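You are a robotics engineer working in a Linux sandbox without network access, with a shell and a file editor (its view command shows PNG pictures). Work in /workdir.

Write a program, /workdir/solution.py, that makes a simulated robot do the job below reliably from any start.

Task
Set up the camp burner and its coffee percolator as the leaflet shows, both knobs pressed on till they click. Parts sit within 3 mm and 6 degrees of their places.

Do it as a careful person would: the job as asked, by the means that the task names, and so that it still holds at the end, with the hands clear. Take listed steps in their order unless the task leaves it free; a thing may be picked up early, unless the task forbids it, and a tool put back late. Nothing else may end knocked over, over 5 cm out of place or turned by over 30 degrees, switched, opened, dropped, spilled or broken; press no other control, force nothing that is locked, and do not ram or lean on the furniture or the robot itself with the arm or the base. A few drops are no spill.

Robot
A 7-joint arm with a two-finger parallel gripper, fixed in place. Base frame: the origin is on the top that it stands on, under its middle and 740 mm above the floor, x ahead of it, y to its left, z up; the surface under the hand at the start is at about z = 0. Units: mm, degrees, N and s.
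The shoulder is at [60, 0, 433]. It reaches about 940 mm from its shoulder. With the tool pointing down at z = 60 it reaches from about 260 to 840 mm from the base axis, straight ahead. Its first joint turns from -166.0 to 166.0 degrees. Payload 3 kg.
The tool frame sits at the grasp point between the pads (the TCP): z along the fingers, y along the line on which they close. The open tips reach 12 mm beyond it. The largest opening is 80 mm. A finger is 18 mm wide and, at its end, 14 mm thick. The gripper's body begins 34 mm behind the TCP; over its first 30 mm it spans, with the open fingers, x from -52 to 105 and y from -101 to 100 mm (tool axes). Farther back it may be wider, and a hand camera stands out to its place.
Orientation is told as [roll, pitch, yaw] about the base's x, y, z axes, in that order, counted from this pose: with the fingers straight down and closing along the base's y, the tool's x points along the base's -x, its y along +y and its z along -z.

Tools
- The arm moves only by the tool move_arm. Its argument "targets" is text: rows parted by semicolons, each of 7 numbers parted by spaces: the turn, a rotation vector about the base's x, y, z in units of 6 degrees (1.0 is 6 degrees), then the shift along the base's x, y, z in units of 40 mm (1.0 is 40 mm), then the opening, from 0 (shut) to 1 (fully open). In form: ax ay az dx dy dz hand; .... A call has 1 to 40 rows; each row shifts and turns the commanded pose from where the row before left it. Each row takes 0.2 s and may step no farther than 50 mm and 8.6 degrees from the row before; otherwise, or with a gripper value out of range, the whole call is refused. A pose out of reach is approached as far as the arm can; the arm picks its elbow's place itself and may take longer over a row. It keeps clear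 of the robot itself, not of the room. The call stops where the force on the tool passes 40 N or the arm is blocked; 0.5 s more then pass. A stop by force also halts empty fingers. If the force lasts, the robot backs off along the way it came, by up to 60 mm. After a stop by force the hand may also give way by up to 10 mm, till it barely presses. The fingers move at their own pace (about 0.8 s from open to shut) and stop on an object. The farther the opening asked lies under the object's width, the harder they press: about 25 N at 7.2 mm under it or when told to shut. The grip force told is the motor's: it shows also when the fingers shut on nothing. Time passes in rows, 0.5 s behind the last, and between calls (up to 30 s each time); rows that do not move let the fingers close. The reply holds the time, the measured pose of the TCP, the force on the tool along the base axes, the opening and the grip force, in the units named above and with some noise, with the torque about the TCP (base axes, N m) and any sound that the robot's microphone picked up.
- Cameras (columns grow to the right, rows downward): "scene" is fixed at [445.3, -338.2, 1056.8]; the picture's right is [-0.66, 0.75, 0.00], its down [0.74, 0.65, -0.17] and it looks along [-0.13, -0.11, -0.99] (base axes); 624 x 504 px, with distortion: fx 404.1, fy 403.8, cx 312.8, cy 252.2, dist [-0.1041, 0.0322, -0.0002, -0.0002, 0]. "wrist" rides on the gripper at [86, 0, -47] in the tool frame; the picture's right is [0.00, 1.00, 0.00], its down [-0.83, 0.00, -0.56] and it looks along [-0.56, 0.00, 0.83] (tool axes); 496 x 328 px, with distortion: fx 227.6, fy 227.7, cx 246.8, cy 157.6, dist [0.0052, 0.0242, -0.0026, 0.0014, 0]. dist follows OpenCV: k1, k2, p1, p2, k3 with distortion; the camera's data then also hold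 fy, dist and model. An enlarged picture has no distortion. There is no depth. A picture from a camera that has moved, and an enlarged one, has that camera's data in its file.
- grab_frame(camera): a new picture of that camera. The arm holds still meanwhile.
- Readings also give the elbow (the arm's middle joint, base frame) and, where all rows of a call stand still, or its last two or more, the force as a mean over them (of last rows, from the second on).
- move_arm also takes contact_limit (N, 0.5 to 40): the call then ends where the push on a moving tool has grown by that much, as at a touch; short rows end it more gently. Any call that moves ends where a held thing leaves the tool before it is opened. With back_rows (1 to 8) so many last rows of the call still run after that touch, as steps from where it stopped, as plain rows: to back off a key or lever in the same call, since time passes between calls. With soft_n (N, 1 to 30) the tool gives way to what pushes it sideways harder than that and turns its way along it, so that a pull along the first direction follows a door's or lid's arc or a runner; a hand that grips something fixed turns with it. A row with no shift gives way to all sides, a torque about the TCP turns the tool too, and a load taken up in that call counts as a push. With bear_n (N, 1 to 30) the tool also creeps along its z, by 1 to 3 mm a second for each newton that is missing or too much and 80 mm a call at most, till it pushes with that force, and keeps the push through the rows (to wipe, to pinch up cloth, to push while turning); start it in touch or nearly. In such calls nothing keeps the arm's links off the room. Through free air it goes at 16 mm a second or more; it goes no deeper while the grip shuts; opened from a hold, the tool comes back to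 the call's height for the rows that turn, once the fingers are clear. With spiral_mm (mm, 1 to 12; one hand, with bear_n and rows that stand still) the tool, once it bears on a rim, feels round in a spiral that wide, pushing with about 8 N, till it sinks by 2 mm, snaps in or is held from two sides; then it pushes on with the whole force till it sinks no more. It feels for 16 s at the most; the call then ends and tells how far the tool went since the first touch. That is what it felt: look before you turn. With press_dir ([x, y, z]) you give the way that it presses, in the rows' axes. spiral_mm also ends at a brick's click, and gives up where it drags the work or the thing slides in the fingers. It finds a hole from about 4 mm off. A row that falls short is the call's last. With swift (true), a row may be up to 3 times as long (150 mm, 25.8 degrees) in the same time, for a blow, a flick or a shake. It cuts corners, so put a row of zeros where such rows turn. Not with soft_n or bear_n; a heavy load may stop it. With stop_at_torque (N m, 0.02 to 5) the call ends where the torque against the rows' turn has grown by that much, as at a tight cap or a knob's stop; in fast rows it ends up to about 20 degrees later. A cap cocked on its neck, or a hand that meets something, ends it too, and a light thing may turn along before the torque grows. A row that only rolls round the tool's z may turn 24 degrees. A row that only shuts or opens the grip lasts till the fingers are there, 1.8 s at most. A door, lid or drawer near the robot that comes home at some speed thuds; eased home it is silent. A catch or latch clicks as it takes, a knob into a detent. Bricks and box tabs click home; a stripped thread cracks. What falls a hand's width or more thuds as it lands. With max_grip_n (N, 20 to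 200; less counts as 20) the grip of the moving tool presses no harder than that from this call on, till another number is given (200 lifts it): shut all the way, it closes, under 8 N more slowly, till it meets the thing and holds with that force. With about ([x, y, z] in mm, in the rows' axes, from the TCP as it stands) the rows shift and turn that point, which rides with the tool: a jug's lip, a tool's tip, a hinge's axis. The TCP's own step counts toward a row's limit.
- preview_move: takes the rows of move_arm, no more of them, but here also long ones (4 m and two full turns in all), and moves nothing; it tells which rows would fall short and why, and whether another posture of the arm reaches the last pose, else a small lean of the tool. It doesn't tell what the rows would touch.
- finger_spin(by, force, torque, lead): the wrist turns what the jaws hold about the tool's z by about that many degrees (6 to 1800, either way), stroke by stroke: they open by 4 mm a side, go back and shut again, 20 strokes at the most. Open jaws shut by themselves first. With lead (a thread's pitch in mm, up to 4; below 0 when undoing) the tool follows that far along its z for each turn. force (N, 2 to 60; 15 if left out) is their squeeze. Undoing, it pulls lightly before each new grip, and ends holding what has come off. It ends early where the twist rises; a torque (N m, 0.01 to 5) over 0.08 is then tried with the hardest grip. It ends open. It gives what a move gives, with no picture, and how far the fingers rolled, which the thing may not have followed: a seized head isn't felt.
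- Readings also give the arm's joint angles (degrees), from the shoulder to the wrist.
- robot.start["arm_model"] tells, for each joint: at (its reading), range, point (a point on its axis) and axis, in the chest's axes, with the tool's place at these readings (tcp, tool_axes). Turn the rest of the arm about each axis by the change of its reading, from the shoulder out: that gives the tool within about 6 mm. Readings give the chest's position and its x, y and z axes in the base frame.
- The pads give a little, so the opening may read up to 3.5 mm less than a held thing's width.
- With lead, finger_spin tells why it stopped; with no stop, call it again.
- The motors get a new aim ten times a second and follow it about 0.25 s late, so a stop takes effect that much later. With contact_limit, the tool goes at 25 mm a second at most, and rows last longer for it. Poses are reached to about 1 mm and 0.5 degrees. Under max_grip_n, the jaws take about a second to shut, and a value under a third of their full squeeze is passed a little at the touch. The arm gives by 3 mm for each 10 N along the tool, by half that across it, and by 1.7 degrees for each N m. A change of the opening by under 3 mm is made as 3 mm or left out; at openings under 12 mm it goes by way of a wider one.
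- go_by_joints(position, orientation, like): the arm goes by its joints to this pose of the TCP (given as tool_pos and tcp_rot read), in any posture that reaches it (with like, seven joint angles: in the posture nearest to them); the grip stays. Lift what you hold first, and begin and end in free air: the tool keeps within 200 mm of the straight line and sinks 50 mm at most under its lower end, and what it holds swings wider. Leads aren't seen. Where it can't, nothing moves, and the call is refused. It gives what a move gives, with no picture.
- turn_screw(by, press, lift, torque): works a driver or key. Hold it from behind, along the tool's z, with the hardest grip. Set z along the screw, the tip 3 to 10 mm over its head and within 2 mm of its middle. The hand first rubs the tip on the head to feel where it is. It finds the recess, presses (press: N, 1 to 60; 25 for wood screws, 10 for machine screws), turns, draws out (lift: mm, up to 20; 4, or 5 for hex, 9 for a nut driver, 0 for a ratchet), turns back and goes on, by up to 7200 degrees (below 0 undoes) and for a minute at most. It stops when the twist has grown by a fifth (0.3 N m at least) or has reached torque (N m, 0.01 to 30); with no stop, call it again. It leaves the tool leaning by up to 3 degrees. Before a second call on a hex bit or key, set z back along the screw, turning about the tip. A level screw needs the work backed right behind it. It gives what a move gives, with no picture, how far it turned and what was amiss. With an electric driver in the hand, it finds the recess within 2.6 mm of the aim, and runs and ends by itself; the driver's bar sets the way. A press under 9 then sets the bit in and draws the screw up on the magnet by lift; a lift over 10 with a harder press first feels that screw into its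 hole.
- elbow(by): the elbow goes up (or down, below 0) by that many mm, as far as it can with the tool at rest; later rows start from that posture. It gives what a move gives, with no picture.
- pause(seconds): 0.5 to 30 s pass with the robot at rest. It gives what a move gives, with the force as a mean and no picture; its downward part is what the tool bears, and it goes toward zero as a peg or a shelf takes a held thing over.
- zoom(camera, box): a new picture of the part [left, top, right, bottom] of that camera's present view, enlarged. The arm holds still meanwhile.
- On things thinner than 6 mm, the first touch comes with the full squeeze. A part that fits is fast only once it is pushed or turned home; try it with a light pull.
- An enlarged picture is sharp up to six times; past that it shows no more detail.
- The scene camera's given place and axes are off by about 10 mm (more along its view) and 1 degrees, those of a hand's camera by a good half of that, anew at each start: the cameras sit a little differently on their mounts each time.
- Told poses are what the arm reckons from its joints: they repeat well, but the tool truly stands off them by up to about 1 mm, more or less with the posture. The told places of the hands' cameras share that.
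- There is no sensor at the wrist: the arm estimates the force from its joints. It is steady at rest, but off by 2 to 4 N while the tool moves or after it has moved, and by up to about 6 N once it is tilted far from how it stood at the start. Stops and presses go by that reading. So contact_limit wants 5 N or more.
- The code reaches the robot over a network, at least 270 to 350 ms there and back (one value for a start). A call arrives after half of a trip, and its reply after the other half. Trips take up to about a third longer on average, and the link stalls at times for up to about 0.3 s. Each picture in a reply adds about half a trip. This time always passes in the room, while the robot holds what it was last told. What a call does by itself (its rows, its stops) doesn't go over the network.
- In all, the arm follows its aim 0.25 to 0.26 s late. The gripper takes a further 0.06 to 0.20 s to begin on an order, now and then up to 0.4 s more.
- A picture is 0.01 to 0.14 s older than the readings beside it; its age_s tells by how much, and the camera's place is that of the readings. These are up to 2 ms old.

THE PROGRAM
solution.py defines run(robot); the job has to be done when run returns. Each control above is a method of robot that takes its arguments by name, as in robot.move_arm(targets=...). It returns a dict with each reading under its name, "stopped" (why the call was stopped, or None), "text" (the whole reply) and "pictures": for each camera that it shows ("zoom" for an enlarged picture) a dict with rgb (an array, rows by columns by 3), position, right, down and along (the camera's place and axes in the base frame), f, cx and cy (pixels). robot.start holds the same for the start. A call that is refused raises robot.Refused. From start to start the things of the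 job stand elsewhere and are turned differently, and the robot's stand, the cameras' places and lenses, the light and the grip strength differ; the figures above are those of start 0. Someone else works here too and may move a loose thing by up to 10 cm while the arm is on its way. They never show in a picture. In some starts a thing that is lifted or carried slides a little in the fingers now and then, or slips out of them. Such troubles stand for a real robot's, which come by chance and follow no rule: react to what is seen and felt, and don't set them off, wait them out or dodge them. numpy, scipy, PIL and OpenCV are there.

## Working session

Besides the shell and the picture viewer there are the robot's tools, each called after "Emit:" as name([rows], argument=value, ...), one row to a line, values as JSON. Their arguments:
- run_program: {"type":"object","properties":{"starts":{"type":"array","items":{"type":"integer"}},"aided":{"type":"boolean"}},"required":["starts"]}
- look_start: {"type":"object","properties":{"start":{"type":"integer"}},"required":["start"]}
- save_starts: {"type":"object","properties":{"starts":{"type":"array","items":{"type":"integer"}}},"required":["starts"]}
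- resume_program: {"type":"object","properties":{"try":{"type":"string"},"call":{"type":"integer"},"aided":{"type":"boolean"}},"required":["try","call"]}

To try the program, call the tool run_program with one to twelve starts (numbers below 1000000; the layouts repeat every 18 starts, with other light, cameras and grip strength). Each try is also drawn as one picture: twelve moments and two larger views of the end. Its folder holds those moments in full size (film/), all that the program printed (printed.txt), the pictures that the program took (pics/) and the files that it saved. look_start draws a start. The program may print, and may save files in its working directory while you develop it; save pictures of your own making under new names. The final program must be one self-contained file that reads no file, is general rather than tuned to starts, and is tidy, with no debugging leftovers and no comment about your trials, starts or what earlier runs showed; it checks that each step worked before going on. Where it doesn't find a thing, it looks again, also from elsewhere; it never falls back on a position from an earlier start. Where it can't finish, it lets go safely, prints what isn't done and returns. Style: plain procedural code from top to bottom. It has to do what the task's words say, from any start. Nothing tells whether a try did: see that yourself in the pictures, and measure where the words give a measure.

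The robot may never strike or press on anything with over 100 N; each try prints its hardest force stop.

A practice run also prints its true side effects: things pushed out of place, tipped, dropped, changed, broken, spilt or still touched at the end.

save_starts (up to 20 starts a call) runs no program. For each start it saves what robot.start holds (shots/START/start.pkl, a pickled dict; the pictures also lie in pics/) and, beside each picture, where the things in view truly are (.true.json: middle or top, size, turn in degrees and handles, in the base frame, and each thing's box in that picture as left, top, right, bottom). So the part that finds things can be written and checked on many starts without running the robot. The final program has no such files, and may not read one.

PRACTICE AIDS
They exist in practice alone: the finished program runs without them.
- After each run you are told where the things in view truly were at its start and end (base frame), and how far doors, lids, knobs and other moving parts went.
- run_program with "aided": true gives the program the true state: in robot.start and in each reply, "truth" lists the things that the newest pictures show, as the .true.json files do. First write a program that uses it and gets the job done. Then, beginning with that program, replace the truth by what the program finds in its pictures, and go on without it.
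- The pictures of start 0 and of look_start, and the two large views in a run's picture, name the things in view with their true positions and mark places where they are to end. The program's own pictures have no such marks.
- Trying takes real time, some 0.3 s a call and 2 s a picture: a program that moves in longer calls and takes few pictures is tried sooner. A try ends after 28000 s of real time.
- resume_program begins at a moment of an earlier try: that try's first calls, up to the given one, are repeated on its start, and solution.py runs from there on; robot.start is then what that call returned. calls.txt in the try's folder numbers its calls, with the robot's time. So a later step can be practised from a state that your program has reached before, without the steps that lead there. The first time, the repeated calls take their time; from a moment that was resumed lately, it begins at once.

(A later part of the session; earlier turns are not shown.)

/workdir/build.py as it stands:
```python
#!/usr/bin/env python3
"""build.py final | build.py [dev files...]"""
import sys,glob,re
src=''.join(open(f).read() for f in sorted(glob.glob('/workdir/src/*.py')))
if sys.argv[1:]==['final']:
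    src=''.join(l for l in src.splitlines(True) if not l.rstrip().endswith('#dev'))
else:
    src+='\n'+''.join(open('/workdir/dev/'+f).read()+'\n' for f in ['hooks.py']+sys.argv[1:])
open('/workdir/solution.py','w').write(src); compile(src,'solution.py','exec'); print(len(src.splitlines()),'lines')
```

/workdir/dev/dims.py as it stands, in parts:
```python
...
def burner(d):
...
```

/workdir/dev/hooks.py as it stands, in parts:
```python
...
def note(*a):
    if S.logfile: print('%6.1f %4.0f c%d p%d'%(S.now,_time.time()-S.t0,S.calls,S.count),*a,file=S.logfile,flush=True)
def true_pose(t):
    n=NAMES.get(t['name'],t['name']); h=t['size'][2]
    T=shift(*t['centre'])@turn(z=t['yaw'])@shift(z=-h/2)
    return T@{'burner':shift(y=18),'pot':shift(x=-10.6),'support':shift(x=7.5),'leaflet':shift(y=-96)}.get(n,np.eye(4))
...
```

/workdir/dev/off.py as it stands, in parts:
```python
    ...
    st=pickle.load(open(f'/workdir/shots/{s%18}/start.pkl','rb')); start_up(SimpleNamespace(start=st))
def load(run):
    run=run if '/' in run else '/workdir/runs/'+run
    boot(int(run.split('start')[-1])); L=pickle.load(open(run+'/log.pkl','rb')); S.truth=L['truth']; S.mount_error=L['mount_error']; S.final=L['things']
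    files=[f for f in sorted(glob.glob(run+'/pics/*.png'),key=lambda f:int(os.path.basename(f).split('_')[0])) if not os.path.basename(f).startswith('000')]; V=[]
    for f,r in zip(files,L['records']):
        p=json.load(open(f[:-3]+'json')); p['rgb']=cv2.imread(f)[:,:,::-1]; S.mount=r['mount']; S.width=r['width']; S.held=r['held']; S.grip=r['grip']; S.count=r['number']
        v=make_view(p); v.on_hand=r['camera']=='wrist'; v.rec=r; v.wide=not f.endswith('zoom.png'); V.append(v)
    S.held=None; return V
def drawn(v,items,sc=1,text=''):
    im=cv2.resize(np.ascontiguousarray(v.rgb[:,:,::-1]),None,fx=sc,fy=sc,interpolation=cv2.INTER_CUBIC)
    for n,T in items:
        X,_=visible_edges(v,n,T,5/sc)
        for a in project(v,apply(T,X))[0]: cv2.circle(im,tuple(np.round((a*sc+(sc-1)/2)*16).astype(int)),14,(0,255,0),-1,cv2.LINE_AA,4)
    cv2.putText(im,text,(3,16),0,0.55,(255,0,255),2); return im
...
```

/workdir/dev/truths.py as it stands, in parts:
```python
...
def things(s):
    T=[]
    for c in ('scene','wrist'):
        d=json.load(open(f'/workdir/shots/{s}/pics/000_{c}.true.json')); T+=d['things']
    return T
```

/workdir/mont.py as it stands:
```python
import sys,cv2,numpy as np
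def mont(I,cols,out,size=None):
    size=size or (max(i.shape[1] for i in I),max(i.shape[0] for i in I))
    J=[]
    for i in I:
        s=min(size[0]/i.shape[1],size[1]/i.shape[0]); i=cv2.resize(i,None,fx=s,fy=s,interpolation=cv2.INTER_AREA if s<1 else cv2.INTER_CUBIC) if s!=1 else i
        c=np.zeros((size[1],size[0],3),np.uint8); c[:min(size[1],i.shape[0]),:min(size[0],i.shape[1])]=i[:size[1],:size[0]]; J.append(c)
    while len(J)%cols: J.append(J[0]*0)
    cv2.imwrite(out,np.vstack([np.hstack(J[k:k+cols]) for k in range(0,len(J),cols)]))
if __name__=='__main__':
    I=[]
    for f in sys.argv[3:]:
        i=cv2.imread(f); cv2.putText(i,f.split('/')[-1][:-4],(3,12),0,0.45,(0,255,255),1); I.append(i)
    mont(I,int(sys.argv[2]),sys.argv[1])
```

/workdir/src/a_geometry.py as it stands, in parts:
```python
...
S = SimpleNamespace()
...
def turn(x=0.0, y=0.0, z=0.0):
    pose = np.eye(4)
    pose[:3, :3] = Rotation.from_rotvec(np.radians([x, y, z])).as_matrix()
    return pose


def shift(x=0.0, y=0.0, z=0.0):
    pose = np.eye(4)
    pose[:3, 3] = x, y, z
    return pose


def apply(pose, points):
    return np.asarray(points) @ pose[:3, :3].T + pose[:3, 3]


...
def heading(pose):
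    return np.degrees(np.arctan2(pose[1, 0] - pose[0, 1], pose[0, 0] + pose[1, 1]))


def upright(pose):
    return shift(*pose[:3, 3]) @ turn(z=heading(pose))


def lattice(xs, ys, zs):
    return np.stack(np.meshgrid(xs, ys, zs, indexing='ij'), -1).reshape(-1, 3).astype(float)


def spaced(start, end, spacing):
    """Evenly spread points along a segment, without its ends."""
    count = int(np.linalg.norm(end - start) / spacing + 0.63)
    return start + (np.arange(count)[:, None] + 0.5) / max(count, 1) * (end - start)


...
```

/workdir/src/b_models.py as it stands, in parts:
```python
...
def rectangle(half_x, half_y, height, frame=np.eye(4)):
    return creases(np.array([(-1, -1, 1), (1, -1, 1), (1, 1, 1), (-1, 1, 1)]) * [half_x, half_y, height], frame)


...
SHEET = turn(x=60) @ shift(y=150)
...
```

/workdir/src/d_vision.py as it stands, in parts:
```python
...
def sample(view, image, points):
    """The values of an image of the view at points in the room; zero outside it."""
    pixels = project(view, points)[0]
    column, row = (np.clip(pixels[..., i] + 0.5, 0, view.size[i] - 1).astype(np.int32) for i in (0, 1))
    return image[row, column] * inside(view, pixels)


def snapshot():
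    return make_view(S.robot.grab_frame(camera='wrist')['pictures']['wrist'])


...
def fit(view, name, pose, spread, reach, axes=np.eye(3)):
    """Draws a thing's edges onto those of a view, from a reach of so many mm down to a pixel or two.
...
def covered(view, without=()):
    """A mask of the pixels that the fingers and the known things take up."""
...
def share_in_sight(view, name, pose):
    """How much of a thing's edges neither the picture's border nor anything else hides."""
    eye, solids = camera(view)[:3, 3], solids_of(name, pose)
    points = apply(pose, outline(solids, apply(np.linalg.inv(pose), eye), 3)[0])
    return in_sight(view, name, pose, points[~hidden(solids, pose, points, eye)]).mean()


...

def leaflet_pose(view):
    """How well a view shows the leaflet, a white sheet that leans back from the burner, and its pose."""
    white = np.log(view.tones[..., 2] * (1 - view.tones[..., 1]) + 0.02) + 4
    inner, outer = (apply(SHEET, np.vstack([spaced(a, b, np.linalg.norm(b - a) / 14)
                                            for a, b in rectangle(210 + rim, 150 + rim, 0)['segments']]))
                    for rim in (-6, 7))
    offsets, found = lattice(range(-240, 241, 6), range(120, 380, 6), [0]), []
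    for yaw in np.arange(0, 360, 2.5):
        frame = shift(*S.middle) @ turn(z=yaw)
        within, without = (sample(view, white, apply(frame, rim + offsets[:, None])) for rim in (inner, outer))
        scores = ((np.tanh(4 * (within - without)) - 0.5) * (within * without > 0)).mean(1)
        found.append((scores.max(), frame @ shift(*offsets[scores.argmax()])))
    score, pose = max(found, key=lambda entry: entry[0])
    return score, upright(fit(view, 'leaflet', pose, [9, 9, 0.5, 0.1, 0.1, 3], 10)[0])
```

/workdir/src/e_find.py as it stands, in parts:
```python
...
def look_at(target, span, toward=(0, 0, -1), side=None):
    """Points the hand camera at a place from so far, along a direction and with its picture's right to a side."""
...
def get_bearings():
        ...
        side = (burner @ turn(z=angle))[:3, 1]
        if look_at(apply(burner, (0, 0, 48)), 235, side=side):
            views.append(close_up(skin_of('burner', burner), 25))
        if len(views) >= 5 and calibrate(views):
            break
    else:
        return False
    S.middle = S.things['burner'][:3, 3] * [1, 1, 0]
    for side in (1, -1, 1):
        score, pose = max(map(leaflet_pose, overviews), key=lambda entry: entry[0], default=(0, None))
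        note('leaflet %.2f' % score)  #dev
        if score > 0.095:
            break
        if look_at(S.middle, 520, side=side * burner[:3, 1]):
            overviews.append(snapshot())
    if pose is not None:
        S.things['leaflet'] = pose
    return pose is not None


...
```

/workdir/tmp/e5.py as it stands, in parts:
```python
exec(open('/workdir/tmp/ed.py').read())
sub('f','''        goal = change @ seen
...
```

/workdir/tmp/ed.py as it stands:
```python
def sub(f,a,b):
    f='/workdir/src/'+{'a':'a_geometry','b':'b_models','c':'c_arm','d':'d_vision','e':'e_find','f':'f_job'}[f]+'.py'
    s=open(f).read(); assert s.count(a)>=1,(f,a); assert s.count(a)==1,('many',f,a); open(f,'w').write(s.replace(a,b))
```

View /workdir/tmp/m.png

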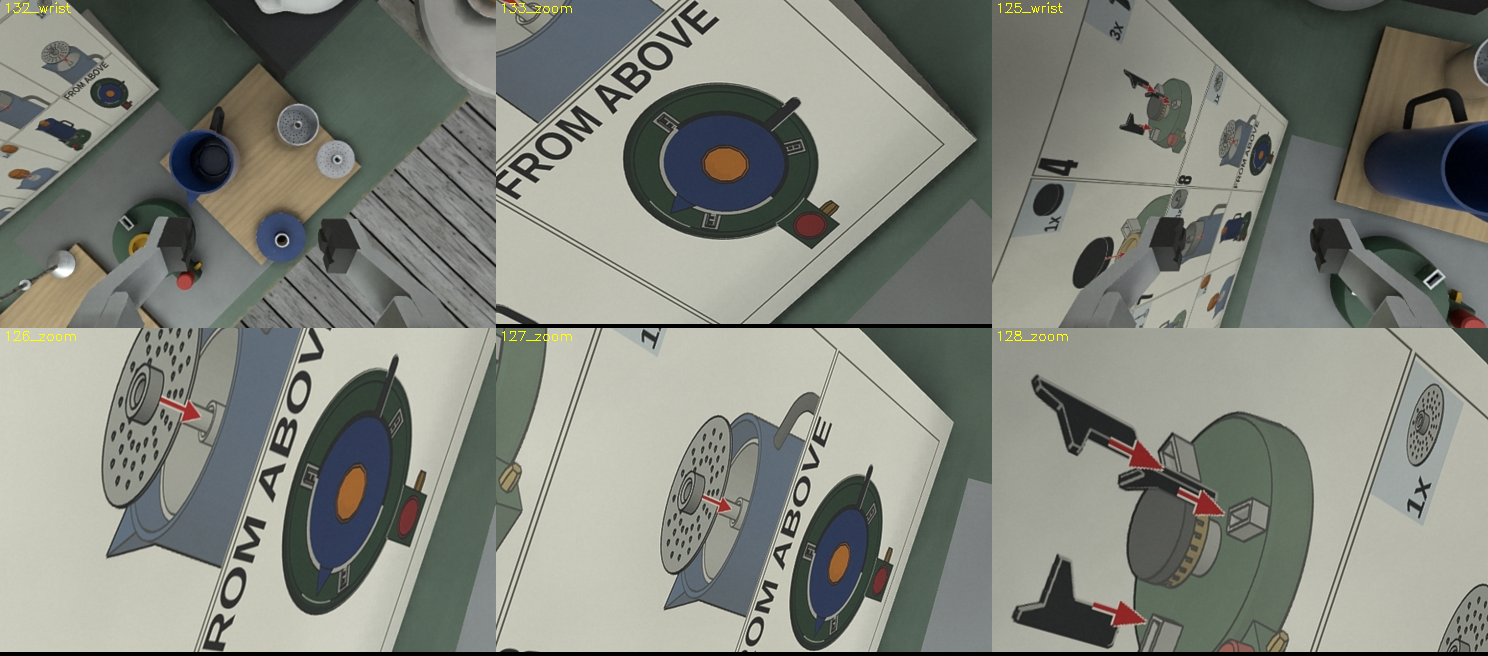

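```bash
cd /workdir && cat > tmp/l1.py <<'EOF'
exec(open('/workdir/dev/off.py').read())
V=load('025_start45'); v=V[46]; S.things=dict(v.rec['things'])
print(S.things['leaflet'][:3,3].round(1),heading(S.things['leaflet']).round(1), true_pose(dict(name='percolator leaflet',size=[0,0,266],centre=[-119,-488,133],yaw=87))[:3,3].round())
p=shift(-62,-347,0); print(share_in_sight(v,'burner cap',p), apply(np.linalg.inv(S.things['leaflet']),p[:3,3]).round())
print(apply(SHEET,[(210,-150,0),(210,150,0)]).round())
cv2.imwrite('tmp/m.png',np.hstack([drawn(V[45],[('leaflet',S.things['leaflet']),('burner cap',p)],1.4),drawn(v,[('leaflet',S.things['leaflet']),('burner cap',p)],1.4)]))
EOF
python3 tmp/l1.py; grep leaflet runs/025_*/log.txt | cut -c1-90
```

```text
[ -28.9 -575.2   -0. ] 86.8 [ -23. -493.    0.]
0.711864406779661 [226.  46.   0.]
[[210.   0.   0.]
 [210. 150. 260.]]
runs/025_start44/log.txt:  33.4   45 c14 p7 leaflet 0.20
runs/025_start45/log.txt:  35.3   46 c14 p7 leaflet 0.11
runs/025_start46/log.txt:  34.4   46 c14 p7 leaflet 0.10
runs/025_start47/log.txt:  33.4   45 c14 p7 leaflet 0.20
runs/025_start48/log.txt:  37.0   47 c14 p7 leaflet 0.20
runs/025_start49/log.txt:  30.3   40 c13 p7 leaflet 0.19Traceback (most recent call last):
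  File "/workdir/tmp/l1.py", line 6, in <module>
    cv2.imwrite('tmp/m.png',np.hstack([drawn(V[45],[('leaflet',S.things['leaflet']),('burner cap',p)],1.4),drawn(v,[('leaflet',S.things['leaflet']),('burner cap',p)],1.4)]))
                            ~~~~~~~~~^^^^^^^^^^^^^^^^^^^^^^^^^^^^^^^^^^^^^^^^^^^^^^^^^^^^^^^^^^^^^^^^^^^^^^^^^^^^^^^^^^^^^^^^^^^^^^^^^^^^^^^^^^^^^^^^^^^^^^^^^^^^^^^^^^^^^^^
    return _nx.concatenate(arrs, 1, dtype=dtype, casting=casting)
           ~~~~~~~~~~~~~~~^^^^^^^^^^^^^^^^^^^^^^^^^^^^^^^^^^^^^^^
ValueError: all the input array dimensions except for the concatenation axis must match exactly, but along dimension 0, the array at index 0 has size 459 and the array at index 1 has size 454
```

View /workdir/tmp/m.png

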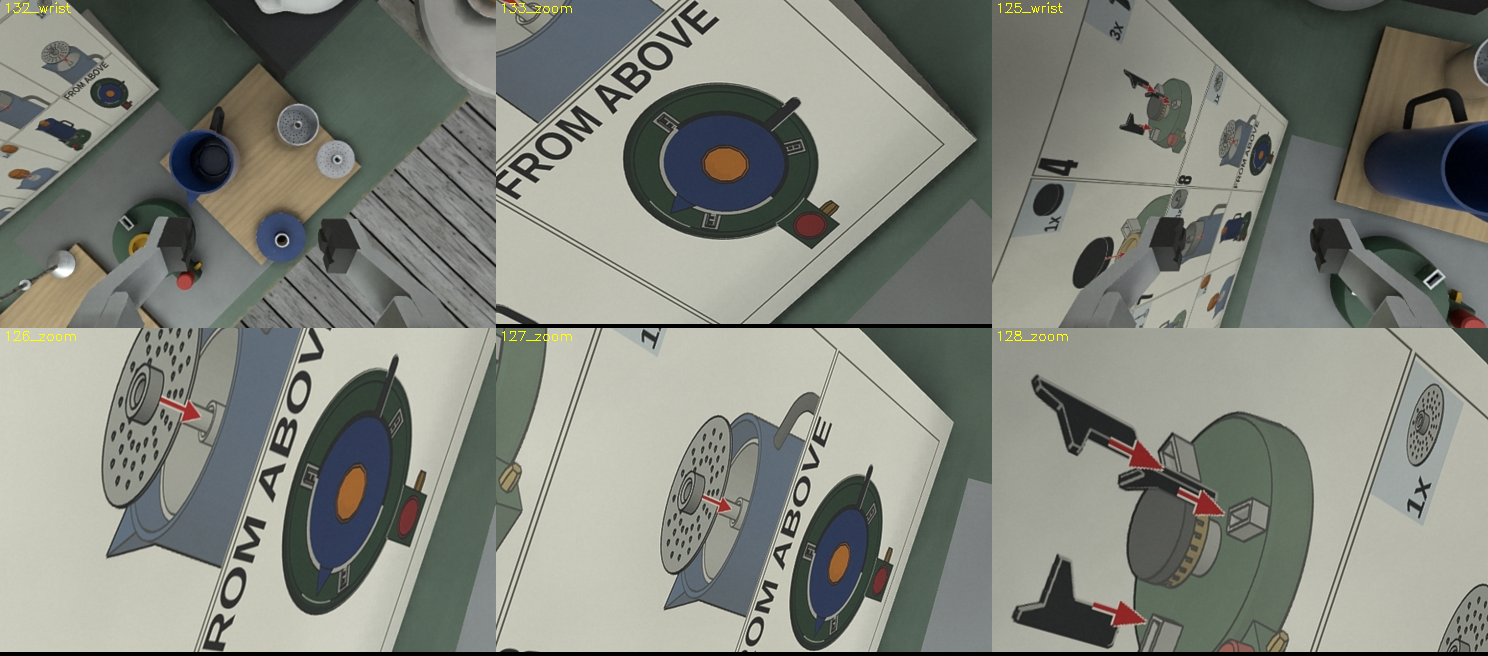

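```bash
cd /workdir && cat > tmp/l1.py <<'EOF'
exec(open('/workdir/dev/off.py').read())
ims=[]
for run in ('025_start45','025_start46','025_start44'):
    V=load(run); v=[w for w in V if w.wide][1]; S.things={}
    ims.append(drawn(v,[('leaflet',S.final['leaflet'])],1,run))
cv2.imwrite('tmp/m.png',np.hstack(ims))
EOF
python3 tmp/l1.py
```

```text
(no output)
```

View /workdir/tmp/m.png

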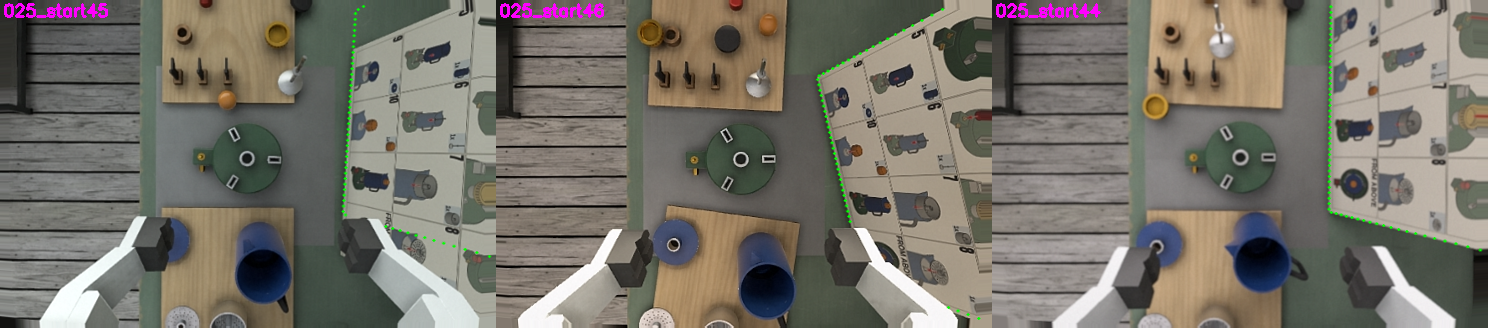

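```bash
cd /workdir && cat > tmp/l2.py <<'EOF'
exec(open('/workdir/dev/off.py').read())
TR={}
for run in sorted(glob.glob('runs/*/log.pkl')):
    t=pickle.load(open(run,'rb'))['truth'].get('leaflet')
    if t: TR[int(run.split('start')[-1].split('/')[0])%18]=true_pose(t)
for s,(x,y,a) in {44:(-149,-585,89),45:(-119,-488,87),46:(-124,-480,103),47:(-139,-364,90),48:(423,-266,-34),49:(508,75,3)}.items():
    TR.setdefault(s%18,true_pose(dict(name='percolator leaflet',size=[0,0,266],centre=[x,y,133],yaw=a)))
for run in sorted(glob.glob('runs/01[5-9]*')+glob.glob('runs/025*')):
    if '018' in run: continue
    try: V=load(run)
    except Exception as e: continue
    W=[w for w in V if w.wide and w.on_hand]
    if 'leaflet' not in S.final: continue
    S.things={'burner':S.final['burner']}; S.middle=S.final['burner'][:3,3]*[1,1,0]; T=TR[int(run.split('start')[-1])%18]; o=[]
    for views in ([W[1]],W[:2]):
        sc,p=leaflet_pose(views); d=apply(np.linalg.inv(T),p[:3,3]); o.append('%.2f %s %.0f'%(sc,d[:2].round(),(heading(p)-heading(T)+180)%360-180))
    print(run[5:],' | '.join(o),flush=True)
EOF
cat > tmp/e6.py <<'EOF'
exec(open('/workdir/tmp/ed.py').read())
s=open('/workdir/src/d_vision.py').read()
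i=s.index('def leaflet_pose(view):')
s=s[:i]+'''def leaflet_pose(views):
    """How well views show the leaflet, a white sheet that leans back from the burner, and its pose."""
    whites = [(np.log(view.tones[..., 2] * (1 - view.tones[..., 1]) + 0.02) + 4) * ~covered(view) for view in views]
    inner, outer = (apply(SHEET, np.vstack([spaced(a, b, np.linalg.norm(b - a) / 14)
                                            for a, b in rectangle(210 + rim, 150 + rim, 0)['segments']]))
                    for rim in (-6, 7))
    offsets, found = lattice(range(-240, 241, 6), range(120, 380, 6), [0]), []
    for yaw in np.arange(0, 360, 2.5):
        frame, scores = shift(*S.middle) @ turn(z=yaw), 0
        for view, white in zip(views, whites):
            within, without = (sample(view, white, apply(frame, rim + offsets[:, None])) for rim in (inner, outer))
            scores += ((np.tanh(4 * (within - without)) - 0.5) * (within * without > 0)).mean(1)
        found.append((scores.max(), frame @ shift(*offsets[scores.argmax()])))
    score, pose = max(found, key=lambda entry: entry[0])
    return score, upright(fit(views[-1], 'leaflet', pose, [9, 9, 0.5, 0.1, 0.1, 3], 10)[0])
'''
open('/workdir/src/d_vision.py','w').write(s)
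EOF
python3 tmp/e6.py; python3 tmp/l2.py
```

```text
Traceback (most recent call last):
  File "/workdir/tmp/l2.py", line 4, in <module>
    t=pickle.load(open(run,'rb'))['truth'].get('leaflet')
      ~~~~~~~~~~~~~~~~~~~~~~~~~~~^^^^^^^^^
TypeError: list indices must be integers or slices, not str
```

```bash
cd /workdir && sed -i "s#sorted(glob.glob('runs/\*/log.pkl'))#sorted(glob.glob('runs/01[2-9]*/log.pkl'))#" tmp/l2.py && python3 tmp/l2.py
```

```text
015_start36 0.15 [-4.  0.] 0 | 0.30 [-5.  0.] -0
015_start37 0.15 [-4.  1.] -0 | 0.27 [-4.  1.] -0
017_start36 0.15 [-5.  0.] 0 | 0.29 [-5.  0.] 0
017_start37 0.15 [-4.  1.] -0 | 0.28 [-4.  1.] -0bash:  6667 Killed                     python3 tmp/l2.py
```

```bash
cd /workdir && free -m; cat /sys/fs/cgroup/memory.max 2>/dev/null; ps aux --sort=-rss | head -4 | cut -c1-160; sed -i 's/^def load(run):/def load(run,only=None):/; s/^    for f,r in zip(files,L\[.records.\]):/&\n        if only is not None and r["number"] not in only: continue/' dev/off.py && sed -i 's/V=load(run)/V=load(run,range(8))/' tmp/l2.py && python3 tmp/l2.py
```

```text
               total        used        free      shared  buff/cache   available
Mem:            3984         255        3829          13          47        3728
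Swap:              0           0           0
USER       PID %CPU %MEM    VSZ   RSS TTY      STAT START   TIME COMMAND
root         1  0.2  0.3  65908 13732 ?        S<Ll 00:36   1:29 /process_api --firecracker-init --addr 0.0.0.0:2024 --max-ws-buffer-size 32768 --block-local-co
agent     6686  0.0  0.1   7112  4236 ?        R    10:33   0:00 ps aux --sort=-rss
015_start36 0.15 [-4.  0.] 0 | 0.30 [-5.  0.] -0
015_start37 0.15 [-4.  1.] -0 | 0.27 [-4.  1.] -0
017_start36 0.15 [-5.  0.] 0 | 0.29 [-5.  0.] 0
017_start37 0.15 [-4.  1.] -0 | 0.28 [-4.  1.] -0
017_start38 0.17 [-4.  2.] 0 | 0.26 [2. 1.] 0
017_start39 0.22 [-6.  2.] -0 | 0.40 [-6.  2.] -0
019_start40 0.16 [ 4. -4.] 1 | 0.28 [-2.  1.] -0
019_start41 0.19 [2. 2.] 0 | 0.39 [2. 2.] 0
019_start42 0.20 [2. 1.] 0 | 0.28 [2. 1.] 0
019_start43 0.18 [3. 2.] 0 | 0.29 [-3.  2.] 0
025_start44 0.20 [1. 1.] 1 | 0.33 [1. 1.] 1
025_start45 0.16 [-3.  1.] -0 | 0.28 [-3.  1.] -0
025_start46 0.18 [-2.  1.] -0 | 0.28 [-2.  1.] -0
025_start47 0.20 [-1.  1.] 0 | 0.35 [-1.  1.] 0
025_start48 0.20 [-2.  1.] 0 | 0.27 [-2.  1.] 0
025_start49 0.19 [-4.  4.] -0 | 0.29 [-4.  4.] -0
```

```bash
cd /workdir && cat > tmp/e7.py <<'EOF'
exec(open('/workdir/tmp/ed.py').read())
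sub('e','''    for side in (1, -1, 1):
        score, pose = max(map(leaflet_pose, overviews), key=lambda entry: entry[0], default=(0, None))
        note('leaflet %.2f' % score)  #dev
        if score > 0.095:
            break
        if look_at(S.middle, 520, side=side * burner[:3, 1]):
            overviews.append(snapshot())
    if pose is not None:
        S.things['leaflet'] = pose
    return pose is not None
''','''    for side in (1, -1, 1):
        score, pose = leaflet_pose(overviews or [snapshot()])
        note('leaflet %.2f' % score)  #dev
        if score > 0.125:
            break
        if look_at(S.middle, 520, side=side * burner[:3, 1]):
            overviews.append(snapshot())
    S.things['leaflet'] = pose
    return score > 0.08
''')
EOF
python3 tmp/e7.py; ./build.py
```

```text
1615 lines
```

Emit:
run_program(starts=[50,51,52,53,54,55,56,57,58,59,60,61])

```text
start 50: the program ran to its end; ended at 739 s after 357 calls; force stops 0; side effects: none; picture: runs/026_start50/film.png
truly, at the start (base frame, mm): camp burner middle [461.0, -215.0, 24.0], turned 6.0 degrees; burner head middle [206.0, -298.0, 23.0], turned -3.0 degrees; burner cap middle [140.0, -198.0, 16.0], turned -125.0 degrees; pot support middle [283.0, -312.0, 35.0], turned -3.0 degrees; pot support middle [286.0, -262.0, 35.0], turned -3.0 degrees; pot support middle [288.0, -212.0, 35.0], turned -3.0 degrees; coffee pot middle [663.0, -139.0, 68.0], turned 26.0 degrees; pump stem middle [293.0, -83.0, 68.0], turned 163.0 degrees; coffee basket middle [795.0, -214.0, 27.0], turned -4.0 degrees; spreader plate middle [760.0, -327.0, 14.0], turned 153.0 degrees; pot lid middle [638.0, -283.0, 19.0], turned -4.0 degrees; gas knob middle [229.0, -75.0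, 16.0], turned -20.0 degrees; lid knob middle [224.0, -163.0, 21.0], turned 33.0 degrees; percolator leaflet middle [505.0, 140.0, 133.0], turned 3.0 degrees; burner board middle [231.0, -209.0, 12.0], turned -3.0 degrees; coffee pot board middle [703.0, -213.0, 4.0], turned -4.0 degrees
truly, at the end (base frame, mm): camp burner middle [461.0, -215.0, 24.0], turned 6.0 degrees; pot support middle [499.0, -215.0, 61.0], turned -25.0 degrees; pot support middle [424.0, -223.0, 61.0], turned -145.0 degrees; pot support middle [455.0, -153.0, 61.0], turned 95.0 degrees; coffee pot middle [471.0, -196.0, 138.0], turned 6.0 degrees; pot lid middle [460.0, -198.0, 203.0], turned 137.0 degrees; gas knob middle [468.0, -286.0, 34.0], turned -104.0 degrees; lid knob middle [460.0, -198.0, 215.0], turned 69.0 degrees; burner board middle [231.0, -209.0, 12.0], turned -3.0 degrees; percolator leaflet middle [505.0, 140.0, 133.0], turned 3.0 degrees; coffee pot board middle [703.0, -213.0, 4.0], turned -4.0 degrees

start 51: the program ran to its end; ended at 1652 s after 596 calls; force stops 0; side effects: none; picture: runs/026_start51/film.png
truly, at the start (base frame, mm): camp burner middle [487.0, -193.0, 24.0], turned 130.0 degrees; burner head middle [801.0, -303.0, 21.0], turned 124.0 degrees; burner cap middle [568.0, -297.0, 16.0], turned -79.0 degrees; pot support middle [713.0, -219.0, 35.0], turned 131.0 degrees; pot support middle [675.0, -251.0, 35.0], turned 131.0 degrees; pot support middle [637.0, -284.0, 35.0], turned 131.0 degrees; coffee pot middle [289.0, -121.0, 68.0], turned 166.0 degrees; pump stem middle [578.0, -461.0, 64.0], turned -60.0 degrees; coffee basket middle [237.0, 22.0, 27.0], turned 136.0 degrees; spreader plate middle [315.0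, 133.0, 14.0], turned -160.0 degrees; pot lid middle [436.0, -2.0, 19.0], turned 94.0 degrees; gas knob middle [742.0, -410.0, 16.0], turned -129.0 degrees; lid knob middle [514.0, -361.0, 19.0], turned -149.0 degrees; coffee pot board middle [306.0, -39.0, 4.0], turned 136.0 degrees
truly, at the end (base frame, mm): camp burner middle [487.0, -193.0, 24.0], turned 130.0 degrees; burner head middle [758.0, -348.0, 23.0], turned 129.0 degrees; burner cap middle [568.0, -297.0, 16.0], turned -79.0 degrees; pot support middle [713.0, -219.0, 35.0], turned 131.0 degrees; pot support middle [675.0, -251.0, 35.0], turned 131.0 degrees; pot support middle [637.0, -284.0, 35.0], turned 131.0 degrees; coffee pot middle [289.0, -121.0, 68.0], turned 166.0 degrees; coffee basket middle [237.0, 22.0, 27.0], turned 136.0 degrees; spreader plate middle [315.0, 133.0, 14.0], turned -160.0 degrees; pot lid middle [436.0, -2.0, 19.0], turned 94.0 degrees; gas knob middle [543.0, -147.0, 34.0], turned 121.0 degrees; burner board middle [675.0, -328.0, 12.0], turned 131.0 degrees; yellow cloth middle [856.0, -469.0, 19.0], its own corners [[865.0, -472.0, 1.0], [791.0, -413.0, 6.0], [784.0, -427.0, 23.0], [961.0, -469.0, 1.0]], 29% lying open
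Not done: burner head, burner cap, support 1, support 2, support 3, pot, pump stem, basket, spreader plate, lid, lid knob

start 52: the program ran to its end; ended at 932 s after 376 calls; force stops 0; side effects: none; picture: runs/026_start52/film.png
truly, at the start (base frame, mm): camp burner middle [145.0, -485.0, 24.0], turned 90.0 degrees; burner head middle [118.0, -641.0, 21.0], turned 50.0 degrees; burner cap middle [159.0, -788.0, 16.0], turned -109.0 degrees; pot support middle [283.0, -659.0, 35.0], turned 89.0 degrees; pot support middle [233.0, -658.0, 35.0], turned 89.0 degrees; pot support middle [183.0, -657.0, 35.0], turned 89.0 degrees; coffee pot middle [42.0, -337.0, 68.0], turned 175.0 degrees; pump stem middle [23.0, -808.0, 64.0], turned 157.0 degrees; coffee basket middle [165.0, -156.0, 27.0], turned 90.0 degrees; spreader plate middle [295.0, -162.0, 14.0], turned 148.0 degrees; pot lid middle [249.0, -335.0, 19.0], turned 143.0 degrees; gas knob middle [314.0, -690.0, 16.0], turned 4.0 degrees; lid knob middle [218.0, -608.0, 21.0], turned 100.0 degrees; percolator leaflet middle [-169.0, -454.0, 133.0], turned 83.0 degrees; burner board middle [182.0, -714.0, 12.0], turned 89.0 degrees
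truly, at the end (base frame, mm): camp burner middle [145.0, -485.0, 24.0], turned 90.0 degrees; pot support middle [150.0, -448.0, 61.0], turned 60.0 degrees; pot support middle [149.0, -523.0, 61.0], turned -60.0 degrees; pot support middle [83.0, -484.0, 61.0], turned -180.0 degrees; coffee pot middle [124.0, -469.0, 138.0], turned 92.0 degrees; pump stem middle [125.0, -480.0, 142.0], turned 11.0 degrees; coffee basket middle [125.0, -479.0, 166.0], turned 64.0 degrees; spreader plate middle [125.0, -479.0, 191.0], turned 92.0 degrees; pot lid middle [125.0, -480.0, 203.0], turned 96.0 degrees; gas knob middle [217.0, -485.0, 34.0], turned 9.0 degrees; lid knob middle [217.0, -608.0, 21.0], turned 100.0 degrees; burner board middle [181.0, -714.0, 12.0], turned 89.0 degrees; yellow cloth middle [224.0, -937.0, 19.0], its own corners [[229.0, -946.0, 1.0], [218.0, -851.0, 6.0], [203.0, -856.0, 23.0], [298.0, -1011.0, 1.0]], 29% lying open; percolator leaflet middle [-169.0, -454.0, 133.0], turned 83.0 degrees
Not done: lid, lid knob

start 53: the program ran to its end; ended at 700 s after 319 calls; force stops 0; side effects: none; picture: runs/026_start53/film.png
truly, at the start (base frame, mm): camp burner middle [158.0, -499.0, 24.0], turned -57.0 degrees; burner head middle [-61.0, -377.0, 23.0], turned -45.0 degrees; burner cap middle [-29.0, -308.0, 16.0], turned 177.0 degrees; pot support middle [-14.0, -439.0, 35.0], turned -45.0 degrees; pot support middle [22.0, -403.0, 35.0], turned -45.0 degrees; pot support middle [57.0, -368.0, 35.0], turned -45.0 degrees; coffee pot middle [359.0, -570.0, 68.0], turned -15.0 degrees; pump stem middle [128.0, -334.0, 68.0], turned 134.0 degrees; coffee basket middle [410.0, -713.0, 27.0], turned -45.0 degrees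; spreader plate middle [329.0, -788.0, 14.0], turned 72.0 degrees; pot lid middle [200.0, -681.0, 19.0], turned -52.0 degrees; gas knob middle [-72.0, -446.0, 12.0], turned 79.0 degrees; lid knob middle [90.0, -227.0, 21.0], turned -140.0 degrees; burner board middle [16.0, -327.0, 12.0], turned -45.0 degrees
truly, at the end (base frame, mm): camp burner middle [158.0, -500.0, 24.0], turned -57.0 degrees; pot support middle [134.0, -470.0, 61.0], turned 153.0 degrees; pot support middle [210.0, -466.0, 61.0], turned 33.0 degrees; coffee pot middle [180.0, -500.0, 138.0], turned -57.0 degrees; pot lid middle [174.0, -491.0, 203.0], turned -92.0 degrees; gas knob middle [98.0, -539.0, 34.0], turned 63.0 degrees; lid knob middle [174.0, -491.0, 215.0], turned -122.0 degrees; burner board middle [16.0, -327.0, 12.0], turned -45.0 degrees; percolator leaflet middle [491.0, -330.0, 133.0], turned -47.0 degrees; coffee pot board middle [341.0, -652.0, 4.0], turned -45.0 degrees

start 54: the program ran to its end; ended at 217 s after 90 calls; force stops 0; side effects: none; picture: runs/026_start54/film.png
truly, at the start (base frame, mm): camp burner middle [177.0, -487.0, 24.0], turned 84.0 degrees; burner head middle [93.0, -807.0, 21.0], turned 120.0 degrees; burner cap middle [216.0, -722.0, 16.0], turned 163.0 degrees; pot support middle [268.0, -651.0, 35.0], turned 90.0 degrees; pot support middle [218.0, -651.0, 35.0], turned 90.0 degrees; pot support middle [168.0, -651.0, 35.0], turned 90.0 degrees; coffee pot middle [100.0, -293.0, 68.0], turned 120.0 degrees; pump stem middle [35.0, -670.0, 68.0], turned 177.0 degrees; coffee basket middle [165.0, -156.0, 27.0], turned 90.0 degrees; spreader plate middle [298.0, -130.0, 14.0], turned 91.0 degrees; pot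 lid middle [245.0, -308.0, 19.0], turned 90.0 degrees; gas knob middle [115.0, -623.0, 16.0], turned -137.0 degrees; lid knob middle [23.0, -785.0, 18.0], turned -96.0 degrees; coffee pot board middle [170.0, -248.0, 4.0], turned 90.0 degrees
truly, at the end (base frame, mm): camp burner middle [177.0, -487.0, 24.0], turned 84.0 degrees; burner head middle [159.0, -484.0, 48.0], turned 9.0 degrees; burner cap middle [216.0, -722.0, 16.0], turned 163.0 degrees; pot support middle [268.0, -651.0, 35.0], turned 90.0 degrees; pot support middle [218.0, -651.0, 35.0], turned 90.0 degrees; pot support middle [168.0, -651.0, 35.0], turned 90.0 degrees; coffee pot middle [100.0, -293.0, 68.0], turned 120.0 degrees; pump stem middle [35.0, -670.0, 68.0], turned 177.0 degrees; pot lid middle [245.0, -308.0, 19.0], turned 90.0 degrees; gas knob middle [249.0, -494.0, 34.0], turned 21.0 degrees; lid knob middle [23.0, -785.0, 18.0], turned -96.0 degrees; burner board middle [168.0, -709.0, 12.0], turned 90.0 degrees; yellow cloth middle [224.0, -937.0, 19.0], its own corners [[229.0, -946.0, 1.0], [218.0, -851.0, 6.0], [203.0, -856.0, 23.0], [298.0, -1011.0, 1.0]], 29% lying open
Not done: burner cap, support 1, support 2, support 3, pot, pump stem, basket, spreader plate, lid, lid knob

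start 55: the program ran to its end; ended at 865 s after 403 calls; force stops 0; side effects: none; picture: runs/026_start55/film.png
truly, at the start (base frame, mm): camp burner middle [506.0, 157.0, 24.0], turned 41.0 degrees; burner head middle [484.0, -18.0, 13.0], turned -148.0 degrees; burner cap middle [177.0, 63.0, 16.0], turned 60.0 degrees; pot support middle [437.0, 3.0, 35.0], turned 45.0 degrees; pot support middle [401.0, 39.0, 35.0], turned 45.0 degrees; pot support middle [366.0, 74.0, 35.0], turned 45.0 degrees; coffee pot middle [461.0, 356.0, 66.0], turned 46.0 degrees; pump stem middle [320.0, 163.0, 68.0], turned 155.0 degrees; coffee basket middle [715.0, 416.0, 27.0], turned 38.0 degrees; spreader plate middle [798.0, 362.0, 14.0], turned 114.0 degrees; pot lid middle [664.0, 234.0, 19.0], turned 111.0 degrees; gas knob middle [231.0, 27.0, 16.0], turned -174.0 degrees; lid knob middle [291.0, -49.0, 21.0], turned 22.0 degrees; percolator leaflet middle [236.0, 416.0, 133.0], turned 35.0 degrees
truly, at the end (base frame, mm): camp burner middle [506.0, 157.0, 24.0], turned 41.0 degrees; pot support middle [480.0, 129.0, 61.0], turned -108.0 degrees; pot support middle [464.0, 203.0, 61.0], turned 131.0 degrees; coffee pot middle [505.0, 177.0, 138.0], turned 42.0 degrees; spreader plate middle [497.0, 170.0, 191.0], turned -65.0 degrees; pot lid middle [498.0, 155.0, 209.0], turned 177.0 degrees; gas knob middle [554.0, 103.0, 34.0], turned 151.0 degrees; lid knob middle [498.0, 155.0, 221.0], turned 118.0 degrees; burner board middle [325.0, 34.0, 12.0], turned 45.0 degrees; percolator leaflet middle [236.0, 416.0, 133.0], turned 35.0 degrees; coffee pot board middle [646.0, 356.0, 4.0], turned 38.0 degrees

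start 56: the program ran to its end; ended at 722 s after 332 calls; force stops 0; side effects: none; picture: runs/026_start56/film.png
truly, at the start (base frame, mm): camp burner middle [459.0, -204.0, 24.0], turned 4.0 degrees; burner cap middle [209.0, -366.0, 13.0], turned -39.0 degrees; pot support middle [280.0, -321.0, 35.0], turned 0.0 degrees; pot support middle [280.0, -271.0, 35.0], turned 0.0 degrees; pot support middle [280.0, -221.0, 35.0], turned 0.0 degrees; coffee pot middle [650.0, -164.0, 68.0], turned 33.0 degrees; pump stem middle [287.0, -136.0, 68.0], turned 0.0 degrees; coffee basket middle [790.0, -223.0, 27.0], turned 3.0 degrees; spreader plate middle [800.0, -310.0, 14.0], turned -175.0 degrees; pot lid middle [620.0, -345.0, 19.0], turned -40.0 degrees; lid knob middle [277.0, -73.0, 18.0], turned 22.0 degrees; burner board middle [222.0, -222.0, 12.0], turned 0.0 degrees; percolator leaflet middle [396.0, 88.0, 133.0], turned -1.0 degrees
truly, at the end (base frame, mm): camp burner middle [459.0, -204.0, 24.0], turned 4.0 degrees; pot support middle [497.0, -205.0, 61.0], turned -25.0 degrees; pot support middle [422.0, -211.0, 61.0], turned -145.0 degrees; pot support middle [455.0, -142.0, 61.0], turned 95.0 degrees; coffee pot middle [470.0, -185.0, 138.0], turned 4.0 degrees; pot lid middle [459.0, -186.0, 203.0], turned 99.0 degrees; gas knob middle [465.0, -275.0, 34.0], turned -89.0 degrees; lid knob middle [459.0, -186.0, 215.0], turned 72.0 degrees; percolator leaflet middle [396.0, 88.0, 133.0], turned -1.0 degrees; burner board middle [222.0, -222.0, 12.0], turned 0.0 degrees; coffee pot board middle [699.0, -232.0, 4.0], turned 3.0 degrees

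start 57: the program ran to its end; ended at 739 s after 365 calls; force stops 0; side effects: none; picture: runs/026_start57/film.png
truly, at the start (base frame, mm): camp burner middle [142.0, -489.0, 24.0], turned 95.0 degrees; burner head middle [269.0, -722.0, 23.0], turned 90.0 degrees; burner cap middle [139.0, -809.0, 16.0], turned 72.0 degrees; pot support middle [278.0, -645.0, 35.0], turned 90.0 degrees; pot support middle [228.0, -645.0, 35.0], turned 90.0 degrees; pot support middle [178.0, -645.0, 35.0], turned 90.0 degrees; coffee pot middle [116.0, -297.0, 68.0], turned 118.0 degrees; pump stem middle [93.0, -638.0, 68.0], turned 90.0 degrees; coffee basket middle [187.0, -163.0, 27.0], turned 88.0 degrees; spreader plate middle [283.0, -199.0, 14.0], turned 88.0 degrees; pot lid middle [292.0, -329.0, 19.0], turned 124.0 degrees; gas knob middle [228.0, -806.0, 16.0], turned 59.0 degrees; lid knob middle [73.0, -701.0, 21.0], turned 134.0 degrees; coffee pot board middle [188.0, -255.0, 4.0], turned 88.0 degrees; burner board middle [178.0, -703.0, 12.0], turned 90.0 degrees
truly, at the end (base frame, mm): camp burner middle [142.0, -489.0, 24.0], turned 95.0 degrees; pot support middle [144.0, -451.0, 61.0], turned 65.0 degrees; pot support middle [149.0, -526.0, 61.0], turned -55.0 degrees; pot support middle [81.0, -496.0, 61.0], turned -175.0 degrees; coffee pot middle [123.0, -480.0, 138.0], turned 95.0 degrees; pot lid middle [123.0, -491.0, 203.0], turned 97.0 degrees; gas knob middle [214.0, -483.0, 34.0], turned -26.0 degrees; lid knob middle [123.0, -491.0, 215.0], turned 108.0 degrees; percolator leaflet middle [-139.0, -576.0, 133.0], turned 80.0 degrees; burner board middle [178.0, -702.0, 12.0], turned 90.0 degrees

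start 58: the program ran to its end; ended at 680 s after 315 calls; force stops 0; side effects: none; picture: runs/026_start58/film.png
truly, at the start (base frame, mm): camp burner middle [455.0, -215.0, 24.0], turned 131.0 degrees; burner head middle [681.0, -468.0, 21.0], turned 89.0 degrees; burner cap middle [725.0, -388.0, 16.0], turned 148.0 degrees; pot support middle [671.0, -277.0, 35.0], turned 130.0 degrees; pot support middle [633.0, -309.0, 35.0], turned 130.0 degrees; pot support middle [595.0, -341.0, 35.0], turned 130.0 degrees; coffee pot middle [278.0, -137.0, 68.0], turned 165.0 degrees; pump stem middle [462.0, -426.0, 64.0], turned 49.0 degrees; coffee basket middle [227.0, 6.0, 27.0], turned 135.0 degrees; spreader plate middle [260.0, 138.0, 10.0], turned -155.0 degrees; pot lid middle [391.0, -45.0, 19.0], turned 135.0 degrees; gas knob middle [737.0, -307.0, 16.0], turned 30.0 degrees; lid knob middle [582.0, -515.0, 21.0], turned -9.0 degrees; percolator leaflet middle [184.0, -394.0, 133.0], turned 122.0 degrees
truly, at the end (base frame, mm): camp burner middle [455.0, -215.0, 24.0], turned 131.0 degrees; pot support middle [483.0, -240.0, 61.0], turned -19.0 degrees; pot support middle [409.0, -255.0, 61.0], turned -139.0 degrees; coffee pot middle [436.0, -218.0, 138.0], turned 131.0 degrees; pot lid middle [444.0, -226.0, 203.0], turned -153.0 degrees; gas knob middle [509.0, -167.0, 34.0], turned 42.0 degrees; lid knob middle [444.0, -226.0, 215.0], turned -177.0 degrees; burner board middle [632.0, -385.0, 12.0], turned 130.0 degrees; percolator leaflet middle [184.0, -394.0, 133.0], turned 122.0 degrees; coffee pot board middle [296.0, -55.0, 4.0], turned 135.0 degrees

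start 59: the program ran to its end; ended at 724 s after 339 calls; force stops 0; side effects: none; picture: runs/026_start59/film.png
truly, at the start (base frame, mm): camp burner middle [214.0, -485.0, 24.0], turned 84.0 degrees; burner head middle [353.0, -752.0, 21.0], turned 133.0 degrees; burner cap middle [76.0, -818.0, 13.0], turned 15.0 degrees; pot support middle [320.0, -650.0, 35.0], turned 90.0 degrees; pot support middle [270.0, -650.0, 35.0], turned 90.0 degrees; pot support middle [220.0, -650.0, 35.0], turned 90.0 degrees; coffee pot middle [136.0, -338.0, 68.0], turned -179.0 degrees; pump stem middle [200.0, -737.0, 68.0], turned 58.0 degrees; coffee basket middle [281.0, -84.0, 23.0], turned -65.0 degrees; spreader plate middle [370.0, -195.0, 11.0], turned 7.0 degrees; pot lid middle [338.0, -316.0, 19.0], turned 173.0 degrees; gas knob middle [282.0, -600.0, 16.0], turned 98.0 degrees; lid knob middle [164.0, -661.0, 21.0], turned 32.0 degrees; percolator leaflet middle [-96.0, -596.0, 133.0], turned 99.0 degrees; coffee pot board middle [220.0, -248.0, 4.0], turned 90.0 degrees; burner board middle [220.0, -707.0, 12.0], turned 90.0 degrees
truly, at the end (base frame, mm): camp burner middle [213.0, -485.0, 24.0], turned 84.0 degrees; pot support middle [221.0, -449.0, 61.0], turned 53.0 degrees; pot support middle [213.0, -524.0, 61.0], turned -66.0 degrees; pot support middle [153.0, -479.0, 61.0], turned 174.0 degrees; coffee pot middle [196.0, -473.0, 138.0], turned 85.0 degrees; pot lid middle [195.0, -484.0, 203.0], turned -119.0 degrees; gas knob middle [285.0, -493.0, 34.0], turned 3.0 degrees; lid knob middle [195.0, -484.0, 215.0], turned 102.0 degrees; percolator leaflet middle [-96.0, -596.0, 133.0], turned 99.0 degrees; burner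 board middle [220.0, -707.0, 12.0], turned 90.0 degrees; coffee pot board middle [220.0, -248.0, 4.0], turned 90.0 degrees

start 60: the program ran to its end; ended at 773 s after 290 calls; force stops 0; side effects: none; picture: runs/026_start60/film.png
truly, at the start (base frame, mm): camp burner middle [454.0, -203.0, 24.0], turned 0.0 degrees; burner head middle [223.0, -310.0, 23.0], turned 0.0 degrees; burner cap middle [156.0, -205.0, 16.0], turned -4.0 degrees; pot support middle [300.0, -320.0, 35.0], turned 0.0 degrees; pot support middle [300.0, -270.0, 35.0], turned 0.0 degrees; pot support middle [300.0, -220.0, 35.0], turned 0.0 degrees; coffee pot middle [666.0, -134.0, 68.0], turned 28.0 degrees; pump stem middle [220.0, -59.0, 64.0], turned -84.0 degrees; coffee basket middle [801.0, -204.0, 27.0], turned -2.0 degrees; spreader plate middle [824.0, -335.0, 14.0], turned -78.0 degrees; pot lid middle [602.0, -303.0, 19.0], turned -88.0 degrees; gas knob middle [369.0, -352.0, 12.0], turned 105.0 degrees; lid knob middle [342.0, -169.0, 21.0], turned -106.0 degrees; burner board middle [243.0, -220.0, 12.0], turned 0.0 degrees; yellow cloth middle [13.0, -274.0, 19.0], its own corners [[4.0, -279.0, 1.0], [99.0, -268.0, 6.0], [94.0, -253.0, 23.0], [-61.0, -348.0, 1.0]], 29% lying open
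truly, at the end (base frame, mm): camp burner middle [454.0, -203.0, 24.0], turned 0.0 degrees; pot support middle [491.0, -206.0, 61.0], turned -30.0 degrees; pot support middle [416.0, -207.0, 61.0], turned -150.0 degrees; pot support middle [454.0, -142.0, 61.0], turned 90.0 degrees; coffee pot middle [465.0, -185.0, 138.0], turned 0.0 degrees; pump stem middle [454.0, -185.0, 142.0], turned -54.0 degrees; spreader plate middle [455.0, -185.0, 191.0], turned 117.0 degrees; pot lid middle [454.0, -185.0, 203.0], turned -119.0 degrees; gas knob middle [454.0, -275.0, 34.0], turned 16.0 degrees; lid knob middle [342.0, -168.0, 21.0], turned -106.0 degrees; burner board middle [243.0, -219.0, 12.0], turned 0.0 degrees; percolator leaflet middle [381.0, 90.0, 133.0], turned 5.0 degrees
Not done: lid knob

start 61: the program ran to its end; ended at 737 s after 353 calls; force stops 1, the hardest at 40 N; side effects: none; picture: runs/026_start61/film.png
truly, at the start (base frame, mm): camp burner middle [483.0, -184.0, 24.0], turned 133.0 degrees; burner head middle [701.0, -440.0, 21.0], turned 61.0 degrees; burner cap middle [671.0, -169.0, 13.0], turned 121.0 degrees; pot support middle [688.0, -243.0, 35.0], turned 135.0 degrees; pot support middle [652.0, -278.0, 35.0], turned 135.0 degrees; pot support middle [616.0, -313.0, 35.0], turned 135.0 degrees; coffee pot middle [313.0, -102.0, 68.0], turned 165.0 degrees; pump stem middle [550.0, -314.0, 68.0], turned 136.0 degrees; coffee basket middle [262.0, 42.0, 27.0], turned 135.0 degrees; spreader plate middle [344.0, 165.0, 13.0], turned 57.0 degrees; pot lid middle [426.0, -9.0, 19.0], turned 135.0 degrees; gas knob middle [618.0, -437.0, 16.0], turned -37.0 degrees; lid knob middle [834.0, -325.0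, 18.0], turned -112.0 degrees; percolator leaflet middle [293.0, -439.0, 133.0], turned 153.0 degrees
truly, at the end (base frame, mm): camp burner middle [483.0, -184.0, 24.0], turned 133.0 degrees; pot support middle [460.0, -154.0, 61.0], turned 104.0 degrees; pot support middle [511.0, -209.0, 61.0], turned -17.0 degrees; coffee pot middle [464.0, -189.0, 138.0], turned 133.0 degrees; pump stem middle [471.0, -196.0, 142.0], turned -79.0 degrees; coffee basket middle [472.0, -196.0, 166.0], turned 118.0 degrees; spreader plate middle [516.0, -78.0, 7.0], turned 164.0 degrees; pot lid middle [426.0, -9.0, 19.0], turned 135.0 degrees; gas knob middle [535.0, -134.0, 34.0], turned 36.0 degrees; lid knob middle [834.0, -325.0, 18.0], turned -113.0 degrees; coffee pot board middle [331.0, -20.0, 4.0], turned 135.0 degrees; burner board middle [657.0, -353.0, 12.0], turned 135.0 degrees; percolator leaflet middle [293.0, -439.0, 133.0], turned 153.0 degrees
Not done: spreader plate, lid, lid knob
```

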